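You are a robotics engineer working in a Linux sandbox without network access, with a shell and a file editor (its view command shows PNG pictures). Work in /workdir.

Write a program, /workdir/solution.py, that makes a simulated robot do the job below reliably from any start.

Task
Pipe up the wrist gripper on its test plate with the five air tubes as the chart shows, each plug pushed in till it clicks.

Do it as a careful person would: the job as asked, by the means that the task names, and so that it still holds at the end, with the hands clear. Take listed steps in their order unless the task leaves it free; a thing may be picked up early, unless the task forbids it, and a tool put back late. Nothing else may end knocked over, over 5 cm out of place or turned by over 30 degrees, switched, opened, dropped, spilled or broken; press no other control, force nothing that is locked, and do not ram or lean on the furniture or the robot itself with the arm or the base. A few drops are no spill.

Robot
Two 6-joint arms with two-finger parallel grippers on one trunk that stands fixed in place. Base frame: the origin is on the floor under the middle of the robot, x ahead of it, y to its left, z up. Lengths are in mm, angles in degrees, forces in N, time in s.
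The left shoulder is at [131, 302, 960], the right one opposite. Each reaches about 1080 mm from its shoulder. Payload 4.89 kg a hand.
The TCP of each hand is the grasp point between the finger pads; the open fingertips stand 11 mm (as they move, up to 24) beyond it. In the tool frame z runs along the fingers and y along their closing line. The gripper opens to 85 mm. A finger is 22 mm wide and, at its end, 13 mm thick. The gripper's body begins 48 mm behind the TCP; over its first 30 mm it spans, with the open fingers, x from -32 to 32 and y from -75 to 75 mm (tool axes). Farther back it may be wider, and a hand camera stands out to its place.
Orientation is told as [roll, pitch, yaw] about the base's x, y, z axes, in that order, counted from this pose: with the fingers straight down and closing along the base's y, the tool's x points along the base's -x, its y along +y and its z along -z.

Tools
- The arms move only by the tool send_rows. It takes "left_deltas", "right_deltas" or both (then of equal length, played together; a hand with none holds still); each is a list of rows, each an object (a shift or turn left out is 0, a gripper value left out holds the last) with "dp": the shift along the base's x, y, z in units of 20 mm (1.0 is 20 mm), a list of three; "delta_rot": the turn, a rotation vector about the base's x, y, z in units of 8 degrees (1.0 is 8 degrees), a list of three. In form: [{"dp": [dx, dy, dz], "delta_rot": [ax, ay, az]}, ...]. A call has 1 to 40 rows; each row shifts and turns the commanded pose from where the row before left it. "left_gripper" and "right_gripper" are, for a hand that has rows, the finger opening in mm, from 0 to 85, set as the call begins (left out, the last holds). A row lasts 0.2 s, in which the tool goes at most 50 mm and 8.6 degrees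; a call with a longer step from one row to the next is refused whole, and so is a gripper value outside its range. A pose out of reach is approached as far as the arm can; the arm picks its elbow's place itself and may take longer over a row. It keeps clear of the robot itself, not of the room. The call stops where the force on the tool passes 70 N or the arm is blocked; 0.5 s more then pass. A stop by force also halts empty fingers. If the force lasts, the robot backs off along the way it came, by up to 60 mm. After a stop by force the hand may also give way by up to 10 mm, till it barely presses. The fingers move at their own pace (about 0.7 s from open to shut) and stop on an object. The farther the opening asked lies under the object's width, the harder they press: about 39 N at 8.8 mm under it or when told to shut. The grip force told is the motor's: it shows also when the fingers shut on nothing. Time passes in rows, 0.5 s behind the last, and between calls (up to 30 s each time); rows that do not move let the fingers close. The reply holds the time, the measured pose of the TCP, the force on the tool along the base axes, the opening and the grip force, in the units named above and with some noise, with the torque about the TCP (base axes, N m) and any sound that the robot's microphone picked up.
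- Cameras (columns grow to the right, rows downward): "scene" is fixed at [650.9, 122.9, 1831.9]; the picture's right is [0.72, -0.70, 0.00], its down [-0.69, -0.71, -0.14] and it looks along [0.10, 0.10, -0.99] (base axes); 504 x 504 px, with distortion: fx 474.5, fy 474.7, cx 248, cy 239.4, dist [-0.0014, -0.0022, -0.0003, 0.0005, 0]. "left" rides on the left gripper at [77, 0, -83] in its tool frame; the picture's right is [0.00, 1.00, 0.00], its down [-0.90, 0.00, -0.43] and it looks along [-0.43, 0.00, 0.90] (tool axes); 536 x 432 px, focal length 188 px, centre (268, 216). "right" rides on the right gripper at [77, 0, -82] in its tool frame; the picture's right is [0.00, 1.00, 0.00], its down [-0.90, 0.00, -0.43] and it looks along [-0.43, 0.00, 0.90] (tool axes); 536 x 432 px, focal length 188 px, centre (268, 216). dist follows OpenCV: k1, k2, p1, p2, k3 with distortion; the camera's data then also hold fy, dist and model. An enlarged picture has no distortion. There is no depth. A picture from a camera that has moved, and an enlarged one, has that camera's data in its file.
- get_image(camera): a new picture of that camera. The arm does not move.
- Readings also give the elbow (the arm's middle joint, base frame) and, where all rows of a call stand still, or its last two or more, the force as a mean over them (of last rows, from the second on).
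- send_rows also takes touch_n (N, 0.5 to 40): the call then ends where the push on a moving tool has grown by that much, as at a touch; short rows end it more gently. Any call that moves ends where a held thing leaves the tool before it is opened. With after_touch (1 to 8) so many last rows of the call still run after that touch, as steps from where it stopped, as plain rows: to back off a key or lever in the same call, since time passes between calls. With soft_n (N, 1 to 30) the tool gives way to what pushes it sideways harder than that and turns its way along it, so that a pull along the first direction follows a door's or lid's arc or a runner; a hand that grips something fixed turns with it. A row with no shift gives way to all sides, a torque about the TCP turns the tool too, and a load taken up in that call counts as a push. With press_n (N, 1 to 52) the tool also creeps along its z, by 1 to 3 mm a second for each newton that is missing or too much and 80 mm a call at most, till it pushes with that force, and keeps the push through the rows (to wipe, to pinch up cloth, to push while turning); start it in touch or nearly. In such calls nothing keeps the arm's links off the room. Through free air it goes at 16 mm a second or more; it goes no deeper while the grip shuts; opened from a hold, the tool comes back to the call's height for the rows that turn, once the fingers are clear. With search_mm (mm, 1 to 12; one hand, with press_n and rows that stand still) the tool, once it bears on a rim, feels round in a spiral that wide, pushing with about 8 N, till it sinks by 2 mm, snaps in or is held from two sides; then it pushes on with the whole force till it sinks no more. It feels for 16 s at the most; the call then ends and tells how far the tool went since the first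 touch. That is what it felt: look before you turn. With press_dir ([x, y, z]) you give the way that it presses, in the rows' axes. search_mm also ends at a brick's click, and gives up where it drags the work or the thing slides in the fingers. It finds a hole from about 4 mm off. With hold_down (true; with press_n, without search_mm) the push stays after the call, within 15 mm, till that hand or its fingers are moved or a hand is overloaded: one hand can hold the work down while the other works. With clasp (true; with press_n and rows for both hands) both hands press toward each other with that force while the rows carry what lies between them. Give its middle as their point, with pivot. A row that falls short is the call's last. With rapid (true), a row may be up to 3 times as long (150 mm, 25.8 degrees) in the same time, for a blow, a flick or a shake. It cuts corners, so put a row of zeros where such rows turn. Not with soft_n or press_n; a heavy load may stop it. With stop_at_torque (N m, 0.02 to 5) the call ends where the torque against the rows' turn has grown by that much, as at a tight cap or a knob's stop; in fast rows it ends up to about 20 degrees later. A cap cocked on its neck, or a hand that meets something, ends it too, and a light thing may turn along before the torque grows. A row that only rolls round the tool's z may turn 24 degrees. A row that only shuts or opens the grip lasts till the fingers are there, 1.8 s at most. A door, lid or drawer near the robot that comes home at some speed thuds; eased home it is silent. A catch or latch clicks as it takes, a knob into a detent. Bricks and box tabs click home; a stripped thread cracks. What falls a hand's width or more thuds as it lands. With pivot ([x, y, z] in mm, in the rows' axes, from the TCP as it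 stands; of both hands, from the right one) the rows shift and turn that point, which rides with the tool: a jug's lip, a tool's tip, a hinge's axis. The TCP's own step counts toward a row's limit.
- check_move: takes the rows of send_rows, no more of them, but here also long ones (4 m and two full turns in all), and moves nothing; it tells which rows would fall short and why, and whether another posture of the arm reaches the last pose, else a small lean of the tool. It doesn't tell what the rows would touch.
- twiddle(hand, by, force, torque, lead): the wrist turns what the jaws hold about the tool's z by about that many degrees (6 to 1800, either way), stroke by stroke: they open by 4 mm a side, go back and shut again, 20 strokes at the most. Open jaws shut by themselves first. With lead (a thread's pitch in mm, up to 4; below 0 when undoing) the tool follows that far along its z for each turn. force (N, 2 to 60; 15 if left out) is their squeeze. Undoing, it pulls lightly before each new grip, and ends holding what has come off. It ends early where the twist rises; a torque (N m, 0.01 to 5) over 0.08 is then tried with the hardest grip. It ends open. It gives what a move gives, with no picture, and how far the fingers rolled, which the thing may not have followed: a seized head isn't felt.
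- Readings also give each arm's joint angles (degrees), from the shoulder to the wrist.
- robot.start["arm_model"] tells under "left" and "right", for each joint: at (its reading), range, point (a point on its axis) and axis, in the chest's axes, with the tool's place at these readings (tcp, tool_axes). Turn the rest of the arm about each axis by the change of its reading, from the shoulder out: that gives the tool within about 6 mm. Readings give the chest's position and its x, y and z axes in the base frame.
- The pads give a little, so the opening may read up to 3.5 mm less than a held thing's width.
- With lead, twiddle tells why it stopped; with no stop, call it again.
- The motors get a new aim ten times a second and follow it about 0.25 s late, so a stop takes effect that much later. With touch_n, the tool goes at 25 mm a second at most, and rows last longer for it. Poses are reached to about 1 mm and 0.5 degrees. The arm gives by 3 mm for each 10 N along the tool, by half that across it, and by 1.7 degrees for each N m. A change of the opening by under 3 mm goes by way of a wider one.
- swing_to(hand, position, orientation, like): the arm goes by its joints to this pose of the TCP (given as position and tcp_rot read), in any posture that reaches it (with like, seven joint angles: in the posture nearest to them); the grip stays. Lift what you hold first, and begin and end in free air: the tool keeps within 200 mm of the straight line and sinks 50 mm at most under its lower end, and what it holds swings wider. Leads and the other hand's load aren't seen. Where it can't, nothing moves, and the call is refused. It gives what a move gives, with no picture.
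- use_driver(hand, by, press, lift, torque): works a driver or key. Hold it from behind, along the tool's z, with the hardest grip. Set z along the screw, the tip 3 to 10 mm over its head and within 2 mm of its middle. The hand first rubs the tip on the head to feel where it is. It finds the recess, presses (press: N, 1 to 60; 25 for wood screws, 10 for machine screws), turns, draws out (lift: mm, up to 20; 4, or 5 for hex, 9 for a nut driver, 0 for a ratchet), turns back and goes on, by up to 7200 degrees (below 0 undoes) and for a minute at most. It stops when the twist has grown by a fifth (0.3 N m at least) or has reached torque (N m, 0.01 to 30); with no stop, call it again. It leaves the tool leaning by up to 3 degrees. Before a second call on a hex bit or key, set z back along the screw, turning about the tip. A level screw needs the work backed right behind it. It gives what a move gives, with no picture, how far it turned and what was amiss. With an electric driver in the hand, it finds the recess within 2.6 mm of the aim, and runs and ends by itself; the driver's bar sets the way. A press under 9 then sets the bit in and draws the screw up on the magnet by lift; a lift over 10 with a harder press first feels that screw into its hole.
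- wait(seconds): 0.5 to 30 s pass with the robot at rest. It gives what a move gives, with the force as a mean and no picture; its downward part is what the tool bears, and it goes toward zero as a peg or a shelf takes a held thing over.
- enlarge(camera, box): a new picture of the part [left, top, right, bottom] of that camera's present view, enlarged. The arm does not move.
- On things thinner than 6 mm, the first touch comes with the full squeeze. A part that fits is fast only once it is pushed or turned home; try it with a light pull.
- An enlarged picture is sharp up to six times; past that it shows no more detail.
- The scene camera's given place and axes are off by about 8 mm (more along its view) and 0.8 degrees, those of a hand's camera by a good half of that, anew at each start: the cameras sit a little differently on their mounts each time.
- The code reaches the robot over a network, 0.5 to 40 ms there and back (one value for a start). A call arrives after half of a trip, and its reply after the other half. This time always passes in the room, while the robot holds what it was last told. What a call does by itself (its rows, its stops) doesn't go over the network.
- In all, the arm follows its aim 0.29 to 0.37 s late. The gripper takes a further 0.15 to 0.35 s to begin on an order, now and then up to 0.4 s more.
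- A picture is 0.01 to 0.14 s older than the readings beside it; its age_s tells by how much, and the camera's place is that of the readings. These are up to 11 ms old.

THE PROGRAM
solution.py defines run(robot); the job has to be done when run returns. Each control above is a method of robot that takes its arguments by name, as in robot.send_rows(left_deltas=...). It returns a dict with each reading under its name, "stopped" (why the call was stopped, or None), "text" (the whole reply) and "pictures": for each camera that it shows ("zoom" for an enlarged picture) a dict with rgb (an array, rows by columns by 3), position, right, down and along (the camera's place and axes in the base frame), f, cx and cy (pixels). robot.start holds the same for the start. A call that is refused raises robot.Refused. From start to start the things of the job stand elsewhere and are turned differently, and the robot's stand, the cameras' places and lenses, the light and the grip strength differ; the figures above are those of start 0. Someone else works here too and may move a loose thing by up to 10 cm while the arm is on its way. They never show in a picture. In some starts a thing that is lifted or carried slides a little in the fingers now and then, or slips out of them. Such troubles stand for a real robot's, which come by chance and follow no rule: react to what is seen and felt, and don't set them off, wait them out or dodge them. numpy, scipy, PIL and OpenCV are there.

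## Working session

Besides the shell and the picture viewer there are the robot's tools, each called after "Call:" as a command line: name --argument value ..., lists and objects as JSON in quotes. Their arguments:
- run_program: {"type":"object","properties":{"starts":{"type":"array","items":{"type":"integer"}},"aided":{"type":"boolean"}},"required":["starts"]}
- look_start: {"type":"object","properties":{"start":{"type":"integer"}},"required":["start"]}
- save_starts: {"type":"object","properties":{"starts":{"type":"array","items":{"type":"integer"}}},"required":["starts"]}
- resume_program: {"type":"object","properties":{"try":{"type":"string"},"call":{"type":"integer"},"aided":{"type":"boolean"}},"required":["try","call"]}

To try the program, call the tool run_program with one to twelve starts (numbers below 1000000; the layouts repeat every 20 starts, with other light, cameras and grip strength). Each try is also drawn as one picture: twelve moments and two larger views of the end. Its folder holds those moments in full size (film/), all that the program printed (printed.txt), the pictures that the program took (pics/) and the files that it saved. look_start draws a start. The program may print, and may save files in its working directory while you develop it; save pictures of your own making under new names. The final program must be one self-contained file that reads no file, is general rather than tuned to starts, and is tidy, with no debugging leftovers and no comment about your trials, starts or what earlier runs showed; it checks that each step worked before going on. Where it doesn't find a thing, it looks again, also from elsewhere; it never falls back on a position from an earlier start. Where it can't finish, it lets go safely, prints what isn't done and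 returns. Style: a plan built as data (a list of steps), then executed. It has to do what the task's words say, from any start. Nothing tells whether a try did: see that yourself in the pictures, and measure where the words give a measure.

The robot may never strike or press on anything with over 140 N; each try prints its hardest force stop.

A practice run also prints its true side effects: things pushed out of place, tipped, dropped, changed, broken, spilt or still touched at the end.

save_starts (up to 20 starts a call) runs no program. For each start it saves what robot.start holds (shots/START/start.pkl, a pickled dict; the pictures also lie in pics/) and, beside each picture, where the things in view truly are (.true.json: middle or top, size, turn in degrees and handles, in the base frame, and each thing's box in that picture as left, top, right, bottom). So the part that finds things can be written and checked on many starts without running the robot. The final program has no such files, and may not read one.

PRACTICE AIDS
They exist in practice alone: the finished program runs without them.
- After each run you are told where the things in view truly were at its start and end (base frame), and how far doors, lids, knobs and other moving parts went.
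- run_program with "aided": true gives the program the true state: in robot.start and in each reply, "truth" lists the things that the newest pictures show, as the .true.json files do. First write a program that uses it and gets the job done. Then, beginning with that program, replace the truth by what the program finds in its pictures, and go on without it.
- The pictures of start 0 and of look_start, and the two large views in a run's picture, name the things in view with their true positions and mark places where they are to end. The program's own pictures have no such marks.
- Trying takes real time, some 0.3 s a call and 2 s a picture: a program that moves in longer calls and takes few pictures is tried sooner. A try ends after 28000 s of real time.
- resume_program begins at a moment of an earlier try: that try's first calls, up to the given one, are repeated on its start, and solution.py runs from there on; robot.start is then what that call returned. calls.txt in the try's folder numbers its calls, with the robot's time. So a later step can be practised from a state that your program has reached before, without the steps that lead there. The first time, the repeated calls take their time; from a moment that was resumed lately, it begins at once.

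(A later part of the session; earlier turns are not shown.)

```bash
cd /workdir && wc -l src/*.py && cat src/a_head.py src/b_arm.py
```

```text
  194 src/a_head.py
  140 src/b_arm.py
  119 src/c_rig.py
  248 src/d_plug.py
  609 src/e_job.py
 1310 total
"""Pipes up the wrist gripper on its test plate with five air tubes.

Lengths are in mm, angles in degrees, forces in N. All planning is done in the rig's frame, which is
measured at the outset: its origin lies between the mouths of the gripper's ports, x points into the
ports, y to the left and z up.
"""
from dataclasses import dataclass

import cv2
import numpy as np
from numpy.lib.stride_tricks import sliding_window_view
from scipy.optimize import least_squares
from scipy.spatial.distance import cdist
from scipy.spatial.transform import Rotation

# The piping chart as a list of stages, each a list of steps. A tube arches from the manifold over the gripper's
# ports, so those that it will cover come first. No loose end is left lying where the next tubes are drawn across.
PLAN = [
    [('yellow', 'RIGHT OPEN'), ('red', 'RIGHT GRIP'), ('yellow', 'B'), ('red', 'A')],
    [('green', 'LEFT GRIP'), ('green', 'C')],
    [('black', 'LEFT OPEN'), ('black', 'D')],
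    [('blue', 'AIR'), ('blue', 'P')],
]
TUBE_LENGTHS = {'blue': 280, 'red': 450, 'yellow': 450, 'green': 450, 'black': 450}
COLOURS = list(TUBE_LENGTHS)

# The rig's build: the mouths of its ports, and its solid parts as boxes (lowest and highest corner).
PORTS = {name: np.array(place, float) for name, place in {
    'LEFT OPEN': (0, 88, 0), 'LEFT GRIP': (0, 46, 0), 'RIGHT GRIP': (0, -46, 0), 'RIGHT OPEN': (0, -88, 0),
    'AIR': (84, 106, 67), 'P': (84, 48, 67), 'A': (84, 10, 67), 'B': (84, -28, 67), 'C': (84, -66, 67),
    'D': (84, -104, 67)}.items()}
BENCH = -33.0
BENCH_HEIGHT = 750.0  # a usual bench's, only to aim the first look
RIG = {
    'plate': ((-2, -145, BENCH), (148, 145, -25)),
    'left ports': ((0, 34, -25), (18, 100, 12)),
    'right ports': ((0, -100, -25), (18, -34, 12)),
    'gripper': ((18, -113, -25), (69, 113, 17)),
    'jaws': ((22, -135, -25), (65, 135, 12)),
    'flange': ((23, -20, -25), (64, 20, 25)),
    'manifold ports': ((84, -116, -25), (102, 118, 79)),
    'manifold': ((102, -123, -25), (143, 127, 83)),
    'valves': ((143, -100, -25), (170, 10, 83)),
}
# The hands keep to the clear part of the bench around the rig; the charts and other fixtures stand beyond it.
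BEYOND = [((229, -700, BENCH), (400, 260, 330)), ((170, -700, BENCH), (400, -375, 330)),
          ((-220, -700, BENCH), (400, -415, 130)), ((-220, 490, BENCH), (400, 700, 130))]
WORK_AREA = ((-185, -330, BENCH - 5), (150, 440, 100))
HANDY_AREA = ((-130, -300, BENCH - 5), (120, 420, 0))
LANE = ((-150, -128, BENCH - 5), (0, 128, 100))  # in front of the rig, where the tubes will hang
CLEAR_HEIGHT = 135.0

# A plug as circles (place along its axis from the barrel's front, radius).
BARREL = ((0, 6.5), (-0.5, 7), (-25, 7), (-29.7, 4))
STEM = ((0, 3), (13.5, 3), (14, 2.5))
RADIUS, STEM_LENGTH, TUBE_RADIUS = 7.0, 14.0, 2.0
HOLD = -15.5  # where the pads' middle takes the barrel
PACE = 8.0  # between the points of a tube's course
PLUG_POINTS = 5  # so many of them a plug takes up
TUBE_FRICTION, PLUG_FRICTION = 1e-5, 3e-5  # on the bench, for each 16 mm, over the bending stiffness
# Hues against the bench's own colour, as log(red / green) + j log(blue / green).
HUES = {'blue': -0.63 + 0.13j, 'red': 0.98 - 0.1j, 'yellow': 0.15 - 0.8j, 'green': -0.63 - 0.49j, 'steel': 0.1 - 0.1j}

DOWN = np.diag([-1.0, 1.0, -1.0])
X, Y, Z = np.eye(3)


class Trouble(Exception):
    """A step did not work out."""


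def turn(*vector):
    return Rotation.from_rotvec(np.radians(vector)).as_matrix()


def turn_vector(matrix):
    return np.degrees(Rotation.from_matrix(matrix).as_rotvec())


def attitude(yaw=0.0, tilt=0.0, roll=0.0):
    """Tool axes with the fingers pointing down, leaning forward by tilt and heading along yaw."""
    return turn(0, 0, yaw) @ turn(0, -tilt, 0) @ turn(roll, 0, 0) @ DOWN


def unit(vector):
    return vector / np.linalg.norm(vector, axis=-1, keepdims=True)


def heading(yaw):
    return np.stack([np.cos(np.radians(yaw)), np.sin(np.radians(yaw)), np.zeros_like(yaw)], -1)


def bearing(vector):
    return np.degrees(np.arctan2(vector[..., 1], vector[..., 0]))


def wrap(angle, period=360):
    return (angle + period / 2) % period - period / 2


def grid(*axes):
    return np.stack(np.meshgrid(*axes, indexing='ij'), -1).astype(float)


def sample(image, uv):
    """Interpolates an image at pixel positions; what lies outside of it reads as its border."""
    uv = np.asarray(uv, np.float32)
    count = uv.size // 2
    rows = np.resize(uv, (count // 1024 + 1, 1024, 2))
    values = cv2.remap(image, rows, None, cv2.INTER_LINEAR, borderMode=cv2.BORDER_REPLICATE)
    return values.reshape((-1,) + image.shape[2:])[:count].reshape(uv.shape[:-1] + image.shape[2:])


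def ramp(value, low, high):
    return np.clip((value - low) / (high - low), 0, 1)


def within(points, boxes, margin=0.0):
    """Which points lie in any of the boxes."""
    inside = np.zeros(points.shape[:-1], bool)
    for low, high in boxes:
        inside |= ((points > np.subtract(low, margin)) & (points < np.add(high, margin))).all(-1)
    return inside


class Frame:
    """The rig's frame within the robot's base frame."""

    def __init__(self):
        self.origin, self.axes = np.zeros(3), np.eye(3)

    def shift(self, offset, yaw):
        self.origin, self.axes = self.origin + self.axes @ offset, self.axes @ turn(0, 0, yaw)

    def from_base(self, position, axes):
        return self.axes.T @ (position - self.origin), self.axes.T @ axes

    def to_base(self, position, axes):
        return self.origin + self.axes @ position, self.axes @ axes


class View:
    """A picture and the camera that took it (axes: right, down, along)."""

    def __init__(self, picture, position, axes, bench_colour=None):
        self.rgb, self.bench_colour = picture['rgb'].astype(np.float32), bench_colour
        self.f, self.centre = picture['f'], np.array([picture['cx'], picture['cy']])
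        self.position, self.axes, self.maps = position, axes, {}

    def project(self, points):
        local = (np.asarray(points) - self.position) @ self.axes
        return self.centre + self.f * local[..., :2] / np.maximum(local[..., 2:], 1.0)

    def onto(self, point, height):
        """Where the line of sight through a point meets a level plane."""
        ray = point - self.position
        return self.position + ray * (height - self.position[2]) / ray[..., 2:]

    def shows(self, uv):
        return ((uv >= 0) & (uv <= np.array(self.rgb.shape[1::-1]) - 1)).all(-1)

    def read(self, image, points, unseen=0.0):
        """The values of an image of this view at points in space."""
        uv = self.project(points)
        return np.where(self.shows(uv).T, sample(image, uv).T, unseen).T

    def likeness(self, colour):
        """How much each pixel looks like a tube of this colour, or like a plug's steel stem, from 0 to 1."""
        if colour not in self.maps:
            red, green, blue = np.log((cv2.GaussianBlur(self.rgb, (0, 0), 0.6) + 8) / (self.bench_colour + 8)).T
            hue, light = red - green + 1j * (blue - green), np.max([red, green, blue], 0)
            if colour == 'black':  # it is a little warmer than the shadows on the bench
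                dark = light + 3 * (blue - red)
                thin = cv2.morphologyEx(dark, cv2.MORPH_BLACKHAT, np.ones((9, 9)))  # blur makes thin things paler
                thin *= 0.5 + 0.6 * ramp(cv2.dilate(np.abs(hue), np.ones((5, 5))), 0.45, 0.25)  # not a tube's shadow
                like = ramp(light, -0.25, -0.55) * ramp(dark - thin, -0.8, -1.2) * ramp(np.abs(hue), 0.45, 0.3)
            elif colour == 'steel':
                like = ramp(light, -1.0, -0.6) * ramp(np.abs(hue - HUES[colour]), 0.3, 0.15)
            else:
                hue = hue / HUES[colour]
                like = ramp(hue.real, 0.25, 0.65) * ramp(np.abs(np.angle(hue, deg=True)), 26, 16)
            self.maps[colour] = np.ascontiguousarray(like.T, np.float32)
        return self.maps[colour]

    def hidden(self, points, boxes, margin):
        """Which points lie in or behind any of the boxes."""
        rays = points - self.position + 1e-9
        behind = np.zeros(points.shape[:-1], bool)
        for low, high in boxes:
            near, far = ((np.add(side, pad) - self.position) / rays for side, pad in ((low, -margin), (high, margin)))
            behind |= np.minimum(near, far).max(-1) < np.minimum(np.maximum(near, far).min(-1), 1)
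        return behind


class Chain:
    """An arm's kinematics, to tell which poses it reaches."""

    def __init__(self, model, chest):
        joints = [i for i, axis in enumerate(model['axis']) if any(axis)]
        self.rest, self.limits, self.axes, points = (
            np.array(model[key], float)[joints] for key in ('at', 'range', 'axis', 'point'))
        self.points, self.tcp, self.tool = points + chest, model['tcp'] + chest, np.array(model['tool_axes']).T
        self.limits[2, 0] = 15  # the elbow stays bent

    def forward(self, angles):
        axes, shift, points, directions = np.eye(3), np.zeros(3), [], []
        turns = Rotation.from_rotvec(self.axes * np.radians(angles - self.rest)[:, None]).as_matrix()
        for joint, point, axis in zip(turns, self.points, self.axes):
            points.append(axes @ point + shift)
            directions.append(axes @ axis)
            shift, axes = shift + axes @ (point - joint @ point), axes @ joint
        return axes @ self.tcp + shift, axes @ self.tool, np.array(points), np.array(directions)

    def reaches(self, position, axes):
        angles = self.rest
        for _ in range(30):
            tcp, tool, points, directions = self.forward(angles)
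            error = np.r_[position - tcp, 300 * np.radians(turn_vector(axes @ tool.T))]
            if np.linalg.norm(error) < 1:
                return True
            jacobian = np.r_[np.cross(directions, tcp - points).T, 300 * directions.T]
            step = np.degrees(jacobian.T @ np.linalg.solve(jacobian @ jacobian.T + 100 * np.eye(6), error))
            angles = np.clip(angles + step * min(1, 20 / np.abs(step).max()), *self.limits.T)
        return False


class Arm:
    """One arm with its gripper and camera, commanded in the rig's frame."""

    CAMERA_PLACE = np.array([77.0, 0.0, -82.5])
    CAMERA_AXES = turn(0, -25.5, 0) @ turn(0, 0, 90)

    def __init__(self, robot, name, frame):
        self.robot, self.name, self.frame, self.reply = robot, name, frame, robot.start
        self.chest = np.array(robot.start['chest position'], float)
        self.chain = Chain(robot.start['arm_model'][name], self.chest)
        self.lens = robot.start['pictures'][name]
        self.mount = np.zeros(6)  # how the camera sits off its nominal place: a shift and a turn
        self.commanded = self.measured
        self.bench_colour = None
        self.clicks = self.pops = 0

    @property
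    def measured(self):
        angles = self.reply[self.name + '_tcp_rot']
        return (np.array(self.reply[self.name + '_position'], float),
                Rotation.from_euler('xyz', angles, degrees=True).as_matrix() @ DOWN)

    @property
    def pose(self):
        return self.frame.from_base(*self.measured)

    @property
    def aim(self):
        return self.frame.from_base(*self.commanded)

    @property
    def width(self):
        return self.reply[self.name + '_gripper_width']

    @property
    def force(self):
        return self.frame.axes.T @ self.reply[self.name + '_ft_force']

    def reaches(self, position, axes):
        return self.chain.reaches(*self.frame.to_base(position, axes))

    def move(self, position, axes=None, step=45.0, rest=0, grip=None, **options):
        """Goes straight to a pose, by step mm a row, and tells whether the move ran to its end."""
        goal = self.frame.to_base(np.asarray(position, float), self.aim[1] if axes is None else axes)
        shift, twist = goal[0] - self.commanded[0], turn_vector(goal[1] @ self.commanded[1].T)
        count = int(max(np.linalg.norm(shift) / step, np.linalg.norm(twist) / 8)) + 1
        rows = [{'dp': list(shift / count / 20), 'delta_rot': list(twist / count / 8)}] * count + [{}] * rest
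        if grip is not None:
            options[self.name + '_gripper'] = grip
        for first in range(0, len(rows), 40):
            self.reply = self.robot.send_rows(**{self.name + '_deltas': rows[first:first + 40]}, **options)
            text = self.reply['text']
            sounds = ' '.join(line for line in text.splitlines() if 'heard' in line)
            self.clicks += 'snap' in sounds or 'click' in sounds
            self.pops += 'pop' in sounds
            if self.reply['stopped'] or 'out of reach' in text or 'search_mm' in options:
                self.commanded = self.measured
                return False
        self.commanded = goal
        return True

    def nudge(self, offset, **options):
        return self.move(self.aim[0] + offset, **options)

    def settle_at(self, position, tolerance):
        """Corrects the small error that a move leaves."""
        for _ in range(4):
            error = position - self.pose[0]
            if (np.abs(error) < tolerance).all():
                return
            self.nudge(error, rest=1)
        if np.linalg.norm(position - self.pose[0]) > 2:
            raise Trouble(f'the {self.name} hand did not get to its place')

    def grip(self, opening):
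        self.nudge(np.zeros(3), grip=opening, rest=4)
        return self.width

    def camera(self, position, axes, mount=None):
        mount = self.mount if mount is None else mount
        return position + axes @ (self.CAMERA_PLACE + mount[:3]), axes @ turn(*mount[3:]) @ self.CAMERA_AXES

    def look(self, target, zoom):
        """An enlarged picture around a point."""
        size = np.array(self.lens['rgb'].shape[1::-1])
        middle = View(self.lens, *self.camera(*self.pose)).project(target)
        corner = np.clip(middle - size / zoom / 2, 0, size - size / zoom)
        box = [round(float(value)) for value in (*corner, *(corner + size / zoom))]
        picture = self.robot.enlarge(camera=self.name, box=box)['pictures']['zoom']
        view = View(picture, *self.camera(*self.pose), self.bench_colour)
        view.hand = self.measured
        return view

    def travel(self, position, axes, **options):
        """Goes to a pose by way of a height that is clear of the rig and its tubes."""
        here = self.aim[0]
        if np.linalg.norm((position - here)[:2]) > 1 and min(here[2], position[2]) < CLEAR_HEIGHT:
            if here[2] < CLEAR_HEIGHT:
                self.move([*here[:2], CLEAR_HEIGHT])
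            if position[2] < CLEAR_HEIGHT:
                self.move([*position[:2], CLEAR_HEIGHT], axes)
        return self.move(position, axes, **options)

    def park(self):
        side = 1 if self.name == 'left' else -1
        self.travel(*self.frame.from_base(self.chest + (480, 440 * side, 100), DOWN))
```

```bash
cd /workdir && cat src/c_rig.py && cat sr2.py
```

```text
def spot_rig(picture):
    """Rough places and headings of the rig in a scene picture, likeliest first, from the look of its top."""
    view = View(picture, picture['position'], np.array([picture[key] for key in ('right', 'down', 'along')]).T)
    tones = cv2.GaussianBlur(np.log(view.rgb + 8), (0, 0), 0.8)
    tones = np.dstack([tones[..., 1], 3 * (tones[..., 2] - tones[..., 0])])  # brightness and blueness
    parts = [((-15, -130), (88, 130), (0.15, -0.4)), ((88, -123), (143, 80), (-0.6, -0.35)),
             ((92, 85), (143, 127), (-0.4, 1.3)), ((143, -23), (165, 7), (-0.9, -0.4)),
             ((143, -98), (165, -68), (-0.9, -0.4))]
    pitch, middle = 5.0, np.array([90.0, 0, RIG['manifold'][1][2]])
    plane = grid(np.arange(350, 1400, pitch), np.arange(-800, 800, pitch), [BENCH_HEIGHT - BENCH + middle[2]])[:, :, 0]
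    overhead = cv2.GaussianBlur(sample(tones, view.project(plane)), (0, 0), 1)
    cells = grid(*[np.arange(-175, 176, pitch)] * 2, [0])[:, :, 0]
    found = []
    for yaw in range(-39, 40, 3):
        local = (cells @ turn(0, 0, yaw) + middle)[..., :2]
        template = np.zeros(local.shape, np.float32)
        for low, high, tone in parts:
            template[((local > low) & (local < high)).all(-1)] = tone
        inside = np.float32((np.abs(local - middle[:2]) < (80, 150)).all(-1))
        score = cv2.matchTemplate(overhead, cv2.GaussianBlur(template, (0, 0), 1), cv2.TM_CCOEFF_NORMED, mask=inside)
        score[~(score < 1)] = 0
        i, j = np.unravel_index(score.argmax(), score.shape)
        found.append((score[i, j], plane[i + len(cells) // 2, j + len(cells) // 2] - turn(0, 0, yaw) @ middle, yaw))
    places = []
    for _, origin, yaw in sorted(found, key=lambda item: -item[0]):
        if all(np.linalg.norm(origin - other[0]) > 100 for other in places):
            places.append((origin, yaw))
    return places


def ring_scores(view, centre, reach, pitch):
    """How much each point near centre, in the plane of the ports' mouths, looks like a bore in a blue ring."""
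    offsets = np.arange(-7, 7.01, pitch)
    radius = np.hypot(offsets[None], offsets[:, None])
    template = cv2.GaussianBlur((radius > 4.2).astype(np.float32), (0, 0), 0.5 / pitch)
    plane = centre + grid([0], *[np.arange(-half - 7, half + 7.01, pitch) for half in reach])[0]
    blueness = view.read(view.rgb[..., 2] - view.rgb[..., 0], plane)
    disc = np.float32(radius < 6.8)
    template = (template - template[disc > 0].mean()) * disc
    mean, square = (cv2.matchTemplate(image, disc, cv2.TM_CCORR) / disc.sum() for image in (blueness, blueness ** 2))
    spread = np.sqrt((np.maximum(square - mean ** 2, 0) + 4) * disc.sum())
    edge = len(offsets) // 2
    scores = cv2.matchTemplate(blueness, template, cv2.TM_CCORR) / spread / np.linalg.norm(template)
    return np.float32(scores), plane[edge:-edge, edge:-edge]


def find_ring(view, port, reach):
    """The pixel of a port's mouth, or None if it doesn't show."""
    scores, plane = ring_scores(view, port, (reach, reach), 0.25)
    if scores.max() < 0.8:
        return None
    weights = np.maximum(scores - scores.max() + 0.04, 0)
    return view.project(np.tensordot(weights, plane, 2) / weights.sum())


def match_ports(view):
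    """The shift and turn of the rig's frame that best lays all ports on rings in a view."""
    ports = np.array(list(PORTS.values()))
    marks = np.ones(view.rgb.shape[:2], np.uint8)
    for depth in (-30, 10, 60, 110):
        scores, plane = ring_scores(view, np.array([depth, 0, 0.8 * depth]), (220, 110), 0.5)
        for u, v in view.project(plane[(scores > 0.82) & (scores == cv2.dilate(scores, np.ones((15, 15))))]):
            cv2.circle(marks, (round(u), round(v)), 0, 0)
    nearness = np.exp(-(cv2.distanceTransform(marks, cv2.DIST_L2, 5) / 7) ** 2)
    shifts = grid(*[np.arange(-half, half + 1, 4) for half in (56, 100, 56)]).reshape(-1, 1, 3)
    best = (0,)
    for yaw in np.arange(-8, 8.1, 2):
        count = view.read(nearness, shifts + ports @ turn(0, 0, yaw).T).sum(1)
        if count.max() > best[0]:
            best = count.max(), shifts[count.argmax(), 0], yaw
    if best[0] < 5.5:
        raise Trouble('the ports are not in sight')
    return best[1:]


def adjust(arm, sightings, rig_too):
    """Fits the camera's mount, and with rig_too the rig's frame, to the rings that were sighted."""
    def errors(x):
        shift, axes = x[6:9] * rig_too, turn(0, 0, x[9] * rig_too)
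        misses = [x[:3] / 20, x[3:6] / 2, x[6:] / 100]
        for view, ports, pixels in sightings:
            view.position, view.axes = arm.camera(*arm.frame.from_base(*view.hand), x[:6])
            misses.append((view.project(ports @ axes.T + shift) - pixels).ravel())
        return np.concatenate(misses)

    fit = least_squares(errors, np.r_[arm.mount, np.zeros(4)], loss='soft_l1', f_scale=0.3)
    arm.mount = fit.x[:6]
    arm.frame.shift(fit.x[6:9] * rig_too, fit.x[9] * rig_too)
    return np.median(np.abs(fit.fun[10:]))


def survey(arm, poses, rig_too):
    """Looks at the ports from several sides to calibrate a hand's camera, and with rig_too to locate the rig."""
    ports, sightings = np.array(list(PORTS.values())), []
    for yaw, tilt, spin, distance in poses:
        axes = attitude(yaw, tilt)
        sight = axes @ turn(0, -15, 0) @ Z
        axes = turn(*sight * spin) @ axes
        target = ports[ports[:, 2] == 0].mean(0) if distance < 200 else ports.mean(0)
        position = target - distance * sight - axes @ arm.CAMERA_PLACE
        if not arm.reaches(position, axes):
            continue
        arm.move(position, axes, rest=2, grip=85)
        view = arm.look(target, 2)
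        if rig_too and not sightings:
            arm.frame.shift(*match_ports(view))
            view.position, view.axes = arm.camera(*arm.pose)
        rings = [(port, find_ring(view, port, 16 if len(sightings) < 3 else 6)) for port in ports]
        rings = [ring for ring in rings if ring[1] is not None]
        if len(rings) >= 2:
            sightings.append((view, *map(np.array, zip(*rings))))
            error = adjust(arm, sightings, rig_too)
    if len(sightings) < 3 or error > 0.5:
        raise Trouble(f'the {arm.name} camera did not get the ports into sight')
    bench = grid(np.arange(-120, -10, 3), np.arange(-250, 250, 3), [BENCH]).reshape(-1, 3)
    pixels = [(view.rgb, view.project(bench), view) for view, _, _ in sightings]
    arm.bench_colour = np.median(np.concatenate([sample(rgb, uv)[view.shows(uv)] for rgb, uv, view in pixels]), 0)


from dv import *
import os,time
LOOKS = [((-15, -130), (88, 130), 10, (0.15, -0.4)), ((100, -123), (143, 80), 83, (-0.6, -0.35)),
         ((100, 85), (143, 127), 83, (-0.4, 1.3)), ((143, -23), (165, 7), 83, (-0.9, -0.4)),
         ((143, -98), (165, -68), 83, (-0.9, -0.4))]
def spot2(picture):
    view = View(picture, picture['position'], np.array([picture[key] for key in ('right', 'down', 'along')]).T)
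    tones = cv2.GaussianBlur(np.log(view.rgb + 8), (0, 0), 0.8)
    tones = np.dstack([tones[..., 1], 3 * (tones[..., 2] - tones[..., 0])])
    pitch = 6.0
    plane = grid(np.arange(400, 1300, pitch), np.arange(-700, 700, pitch), [0])[:, :, 0]
    spots = []
    def add(xs, ys, z, tone):
        for p in grid(xs, ys, [z]).reshape(-1, 3): spots.append((p, tone))
    add(np.linspace(24,62,4), np.r_[np.linspace(-105,-28,6),np.linspace(28,105,6)], 17, (0.3,-0.4))
    add([4,40,75], [-138,138], -25, (0.3,-0.4))
    add([108,122,137], np.linspace(-115,75,12), 83, (-0.6,-0.35))
    add([108,116,130,137], np.linspace(90,122,5), 83, (-0.4,1.3))
    add([150,160], [-90,-76,-15,0], 80, (-0.9,-0.4))
    add([-45,-25], np.linspace(-130,130,12), -33, (0,0))
    points=np.array([s[0] for s in spots]);want=np.array([s[1] for s in spots]);want=want-want.mean(0);want/=np.linalg.norm(want)
    layers={z:cv2.GaussianBlur(sample(tones, view.project(plane+(0,0,BENCH_HEIGHT-BENCH+z))), (0, 0), 1) for z in set(points[:,2])}
    found=[]
    for yaw in range(-39,40,3):
        offs=np.round((points@turn(0,0,yaw).T)[:,:2]/pitch).astype(int)
        vals=np.array([np.roll(layers[z],-o,(0,1)) for z,o in zip(points[:,2],offs)])
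        vals-=vals.mean(0)
        score=np.einsum('nijc,nc->ij',vals,np.float32(want))/np.sqrt(np.einsum('nijc,nijc->ij',vals,vals)+0.02*len(points))
        i,j=np.unravel_index(score.argmax(),score.shape);found.append((score[i,j],plane[i,j]+(0,0,BENCH_HEIGHT-BENCH),yaw))
    places=[]
    for s,origin,yaw in sorted(found,key=lambda item:-item[0]):
        if all(np.linalg.norm(origin-other[1])>100 for other in places): places.append((s,origin,yaw))
    return places
if __name__=='__main__':
  for s in sorted(map(int,os.listdir('shots'))):
    if s<20 and s not in (6,8,10): continue
    st=load(f'shots/{s}/start.pkl');t=time.time();out=[]
    for cam in ('scene','right','left'):
        pl=spot2(st['pictures'][cam]);out.append(' '.join('%.2f(%d,%d,%d)'%(sc,o[0],o[1],y) for sc,o,y in pl[:2]))
    print(s,' | '.join(out),'%.1f'%(time.time()-t))
```

```bash
cd /workdir && cat src/d_plug.py
```

```text
@dataclass
class Plug:
    """A plug's pose: the middle of its barrel's front face, and the heading and rise of its stem."""
    front: np.ndarray
    yaw: float
    pitch: float = 0.0
    score: float = 0.0  # how clearly it shows: about 1 for a plug in full view

    @property
    def axes(self):
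        return turn(0, 0, self.yaw) @ turn(0, -self.pitch, 0)

    @property
    def vector(self):
        return np.r_[self.front, self.yaw, self.pitch]

    def at(self, along):
        return self.front + along * self.axes[:, 0]

    def moved(self, change):
        return Plug(self.front + change[:3], self.yaw + change[3], self.pitch + change[4])


def plug_filter(yaw, pitch):
    """Weights that respond to a barrel with a tube behind it and nothing of its colour beside or ahead of it."""
    along, across, _ = (grid(*[np.arange(-42, 42.1, pitch)] * 2, [0])[:, :, 0] @ turn(0, 0, yaw)).T
    along, across = along.T, np.abs(across.T)
    zones = [(1.0, (np.abs(along) < 11) & (across > 2.5) & (across < 6.5)),
             (-0.5, (np.abs(along) < 16) & (across > 11) & (across < 15)),
             (-0.4, (along > 19) & (along < 30) & (across < 5)),
             (-0.2, (along < -22) & (along > -32) & (across > 5) & (across < 9)),
             (0.25, (along < -20) & (along > -38) & (across < 2.5))]
    return np.float32(sum(weight * zone / zone.sum() for weight, zone in zones))


def spot_plugs(views, colour, middle, half, heights, screens):
    """Rough poses of the plugs that all views show around middle, likeliest first. Screens are boxes to ignore."""
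    pitch, yaws = 1.5, np.arange(-180, 180, 15)
    filters = np.stack([plug_filter(yaw, pitch) for yaw in yaws], -1)
    found = []
    for height in heights:
        plane = grid(*[np.arange(c - h, c + h, pitch) for c, h in zip(middle, half)], [height])[:, :, 0]
        overhead = np.min([view.read(view.likeness(colour), plane) for view in views], 0).astype(np.float32)
        for view in views:
            overhead[overhead > 0] *= ~view.hidden(plane[overhead > 0], screens, 1.5)
        solid = cv2.dilate(cv2.blur(cv2.erode(overhead, np.ones((4, 4))), (5, 5)), np.ones((5, 5)))
        places = (solid > 0.2) & (cv2.blur(overhead, (15, 15)) < 0.8)  # thicker than a tube, yet no broad patch
        windows = sliding_window_view(np.pad(overhead, len(filters) // 2), filters.shape[:2])
        scores = np.zeros((*overhead.shape, len(yaws)), np.float32)
        scores[places] = np.tensordot(windows[places], filters)
        best = scores.max(-1) - 0.3 * ramp(solid, 0.5, 0.2)
        for i, j in np.argwhere((best > 0.65) & (best == cv2.dilate(best, np.ones((9, 9))))):
            yaw = float(yaws[scores[i, j].argmax()])
            found.append(Plug(plane[i, j] + 13.5 * heading(yaw), yaw, score=best[i, j]))
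    plugs = []
    for plug in sorted(found, key=lambda plug: -plug.score):
        if all(np.linalg.norm((plug.at(-13) - other.at(-13))[:2]) > 13 for other in plugs):
            plugs.append(plug)
    return plugs


def outline(view, plug, circles, count=70):
    """Points (in the plug's axes) along the outline of a part of a plug, and the picture's outward normals there."""
    angles = np.linspace(0, 2 * np.pi, 48, endpoint=False)
    points = np.concatenate([np.c_[0 * angles + along, radius * np.cos(angles), radius * np.sin(angles)]
                             for along, radius in circles])
    uv = view.project(plug.front + points @ plug.axes.T)
    hull = cv2.convexHull(np.float32(uv), returnPoints=False).ravel()
    hull = np.r_[hull, hull[0]]
    sides = np.diff(uv[hull], axis=0)
    lengths = np.r_[0, np.cumsum(np.linalg.norm(sides, axis=1))]
    stations = (np.arange(count) + 0.5) / count * lengths[-1]
    normals = unit(sides[np.searchsorted(lengths, stations) - 1] @ [[0, -1], [1, 0]])
    return np.array([np.interp(stations, lengths, points[hull, k]) for k in range(3)]).T, normals


def find_edges(view, colour, plug, reach, held):
    """Where a barrel's colour or a stem's steel ends, within reach mm of its expected outline."""
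    points, normals = outline(view, plug, STEM if colour == 'steel' else BARREL)
    if held:  # the pads darken the barrel's flanks, and the barrel hides the stem's root
        seen = points[:, 0] > 9 if colour == 'steel' else np.abs(points[:, 1]) < 6.3
        points, normals = points[seen], normals[seen]
    scale = view.f / ((plug.front - view.position) @ view.axes[:, 2])
    offsets = np.arange(-reach - 1, reach + 1.01, 0.0625)
    uv = view.project(plug.front + points @ plug.axes.T)
    lines = uv[:, None] + scale * offsets[:, None] * normals[:, None]
    like, tones = sample(view.likeness(colour), lines), sample(np.sqrt(cv2.GaussianBlur(view.rgb, (0, 0), 0.8)), lines)
    inner, outer = like[:, 4:-28], like[:, 28:-4]
    drop = inner * (1 - 0.6 * outer) if colour == 'steel' else np.maximum(inner - outer, 0)
    if colour == 'black':  # its shadow looks black too, but is lighter
        drop = np.maximum(drop, inner * ramp(tones[:, 28:-4, 2] / (tones[:, 4:-28, 2] + 0.1), 1.08, 1.25))
    strength = drop * np.linalg.norm(tones[:, 18:-14] - tones[:, 14:-18], axis=-1)
    peak = (strength * np.exp(-0.5 * (offsets[16:-16] / reach) ** 2)).argmax(1)
    good = drop[np.arange(len(peak)), peak] > 0.33
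    return view, points[good], normals[good] / scale, (uv + scale * offsets[16 + peak, None] * normals)[good], len(good)


def fit_plug(plug, views, colour, expected=None):
    """Refines a plug's pose on its outline, and gives the share of the outline that matches.

    A lying plug takes two views. For one that the fingers hold, one view and the expected pose are enough.
    """
    held = expected is not None
    anchor, leeway = (expected, (12, 3, 3, 3, 25)) if held else (plug, (40, 40, 40, 90, 60))
    for reach in (3, 2, 1, 0.5) if held else (6, 4, 3, 2, 1.5, 1):
        edges = [find_edges(view, part, plug, reach, held) for view in views for part in (colour, 'steel')[:1 + held]]

        def misses(change):
            trial = plug.moved(change)
            return [((view.project(trial.front + points @ trial.axes.T) - pixels) * normals).sum(1)
                    for view, points, normals, pixels, _ in edges]

        def errors(change):
            return np.concatenate(misses(change) + [(plug.vector + change - anchor.vector) / leeway / 4])

        change = least_squares(errors, np.zeros(5), loss='cauchy', f_scale=0.25 * reach).x
        match = min((np.abs(miss) < 0.6 * reach).sum() / edge[-1] for miss, edge in zip(misses(change), edges))
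        plug = plug.moved(change)
    return plug, match


def fit_held(expected, view, colour):
    """Like fit_plug, for a plug between the fingers that may have slid or turned there."""
    best = fit_plug(expected, [view], colour, expected)
    if best[1] < 0.85:
        for along, pitch in grid([-5, 0, 5], [-24, -12, 0, 12, 24]).reshape(-1, 2):
            guess = Plug(expected.at(HOLD + along), 0.0, expected.pitch + pitch)
            guess.front = guess.at(-HOLD)
            best = max(best, fit_plug(guess, [view], colour, expected), key=lambda fit: fit[1])
    return best


def trace_tube(view, colour, start, yaw):
    """Follows a tube through a view from a point on it, and gives its course as if it lay on the bench."""
    point, like = view.onto(start, BENCH + TUBE_RADIUS), view.likeness(colour)
    like = like - cv2.morphologyEx(like, cv2.MORPH_OPEN, np.ones((17, 17)))  # broad patches are no tubes
    bends, stretch = np.arange(-45, 46, 5.0), np.arange(2, 12.1, 2)[:, None]
    course, faint = [point], 0
    while len(course) < TUBE_LENGTHS[colour] / PACE + 10 and faint < 3:
        first = point + heading(yaw + bends)[:, None, None] * stretch
        second = first[:, :, -1:] + heading(yaw + bends[:, None] + bends)[:, :, None] * stretch
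        score = sum(view.read(like, leg).mean(-1) for leg in (first, second)) / 2
        best = (score - 0.002 * np.abs(bends[:, None]) - 0.002 * np.abs(bends)).max(1).argmax()
        faint = faint + 1 if score[best].max() < 0.3 else 0
        yaw += bends[best]
        point = point + PACE * heading(yaw)
        course.append(point)
    return np.array(course[:len(course) - faint])


def raise_course(course, views, colour):
    """Lifts the points of a course that was traced in one view to the heights at which a second view shows them."""
    heights = np.arange(BENCH + TUBE_RADIUS, 100, 2.0)
    points = views[0].onto(course[:, None], heights[:, None])
    misfit = 0.003 * (heights - heights[0]) - views[1].read(views[1].likeness(colour), points)
    bending = 0.015 * (heights[:, None] - heights) ** 2
    totals = [misfit[0]]
    for row in misfit[1:]:
        totals.append(row + (totals[-1] + bending).min(1))
    levels = [totals[-1].argmin()]
    for total in totals[-2::-1]:
        levels.append((total + bending[levels[-1]]).argmin())
    return points[np.arange(len(course)), levels[::-1]]


def fit_tube(view, colour, point, yaw):
    """A point on the tube and its heading there, next to where it is expected, or None if it isn't there."""
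    lines = grid(np.arange(-12, 12.1, 0.5), np.arange(-24, 25, 4)).reshape(-1, 2)
    middles, ahead = point + lines[:, :1] * heading(yaw + 90), heading(yaw + lines[:, 1])
    strips = middles[:, None] + ahead[:, None] * np.arange(-12, 13, 2)[:, None]
    aside = heading(yaw + lines[:, 1] + 90)[:, None]
    score = sum(weight * view.read(view.likeness(colour), strips + offset * aside).mean(1)
                for offset, weight in ((-6, -0.3), (-1.3, 0.4), (0, 0.2), (1.3, 0.4), (6, -0.3)))
    best = (score - 0.01 * np.abs(lines[:, 0])).argmax()
    return (middles[best], yaw + lines[best, 1]) if score[best] > 0.35 else None


def interruptions(view, colour, course):
    """The points along a course at which the tube's colour doesn't show."""
    line = np.linspace(course[:-1], course[1:], 8, endpoint=False, axis=1).reshape(-1, 3)
    across = heading(bearing(np.gradient(line, axis=0)) + 90)[:, None] * np.arange(-3, 3.1, 0.75)[:, None]
    return line[view.read(view.likeness(colour), line[:, None] + across, 1.0).max(1) < 0.85]


def clutter(views, middle, yaw, along, across, merge):
    """The share that tubes and plugs cover of two strips of the bench, one on each side of a line."""
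    half = grid(np.arange(*along, 2), np.arange(*across, 1.5), [0]).reshape(-1, 3)
    points = np.r_[middle[:2], max(middle[2] - 3, BENCH + 3)] + np.r_[half, half * (1, -1, 1)] @ turn(0, 0, yaw).T
    return merge([np.max([view.read(view.likeness(colour), points, 0.3) for colour in COLOURS], 0)
                  for view in views], 0).mean()


def room_map(view, colours):
    """Gives a function that tells how far points on the bench lie from the nearest tube of these colours."""
    corner, pitch = np.array([-214, -480]), 2
    plane = grid(np.arange(corner[0], 230, pitch), np.arange(corner[1], 560, pitch), [BENCH + 3])[:, :, 0]
    taken = np.zeros(plane.shape[:2], bool)
    for colour in colours:
        taken |= view.read(view.likeness(colour), plane) > 0.5
    taken[taken] = ~view.hidden(plane[taken], RIG.values(), 5)
    distances = pitch * np.minimum(cv2.distanceTransform(np.uint8(~taken), cv2.DIST_L2, 3), 500)
    return lambda points: sample(distances, ((points[..., :2] - corner) / pitch)[..., ::-1])


def drawn(nodes, frictions, pinches, shifts, twists, steps=7):
    """Where the nodes of a tube (x + jy) come to lie after each of a batch of pulls.

    The tube is a springy rod that slides on the bench; the frictions are given against its bending stiffness.
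    """
    count, links = len(pinches), len(nodes) - 1
    lengths, rest = np.abs(np.diff(nodes)), np.unwrap(np.angle(np.diff(nodes)))
    spans = np.tri(links + 1, links, -1)
    spans = (spans - spans[pinches][:, None]) * lengths
    # The unknowns are the turn of each link and the shift of the pinched node.
    bends = np.diff(np.eye(links, links + 2), axis=0)
    stiffness = bends.T * np.where(np.abs(np.diff(rest)) > 0.45, 0.3, 1) @ bends / lengths.mean()  # a kink is softer
    lifted = np.abs(np.arange(links + 1) - pinches[:, None]) < 7
    driven = np.eye(links + 2)[pinches] + np.r_[np.zeros(links), 1, 1]
    drive = np.c_[np.tile(np.radians(twists)[:, None], links), shifts.real, shifts.imag] / steps
    state, slides = np.zeros((count, links + 2)), np.ones((count, links + 1))
    for grip in [1000] * steps + [0, 0]:
        rates = np.concatenate([1j * spans * np.exp(1j * (rest + state[:, None, :links])),
                                np.tile([1, 1j], (count, links + 1, 1))], -1)
        rates, slides = np.concatenate([rates.real, rates.imag], 1), slides + 5
        rubbing = frictions * ~(lifted & (grip > 0))
        for _ in range(3):
            drag = rates.transpose(0, 2, 1) * np.tile(rubbing / (slides + 0.1), 2)[:, None] @ rates
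            change = np.linalg.solve(stiffness + drag + grip * driven[:, None] * np.eye(links + 2),
                                     (grip * driven * drive - state @ stiffness)[..., None])
            slides = np.hypot(*np.split((rates @ change)[..., 0], 2, axis=1))
        state += change[..., 0]
    places = (spans * np.exp(1j * (rest + state[:, None, :links]))).sum(-1)
    return places + (nodes[pinches] + state[:, links:] @ (1, 1j))[:, None]


def after_pulls(course, anchors, indices, shifts, twists):
    """Every second point of a course after each of a batch of pulls; anchors holds its other end's place, if fixed."""
    points = course[::2]
    frictions = np.full(len(points), TUBE_FRICTION)
    frictions[:3] = PLUG_FRICTION
    for anchor in anchors:
        points = np.r_[points, np.linspace(points[-1], anchor, 9)[1:]]
        frictions = np.r_[frictions, np.zeros(6), 1, 1]
    frictions[-3:] = np.maximum(frictions[-3:], PLUG_FRICTION)
    nodes = drawn(points @ (1, 1j, 0), frictions, indices // 2, shifts @ (1, 1j, 0), twists)[:, :len(course[::2])]
    return np.stack([nodes.real, nodes.imag, np.full(nodes.shape, BENCH + RADIUS)], -1)
```

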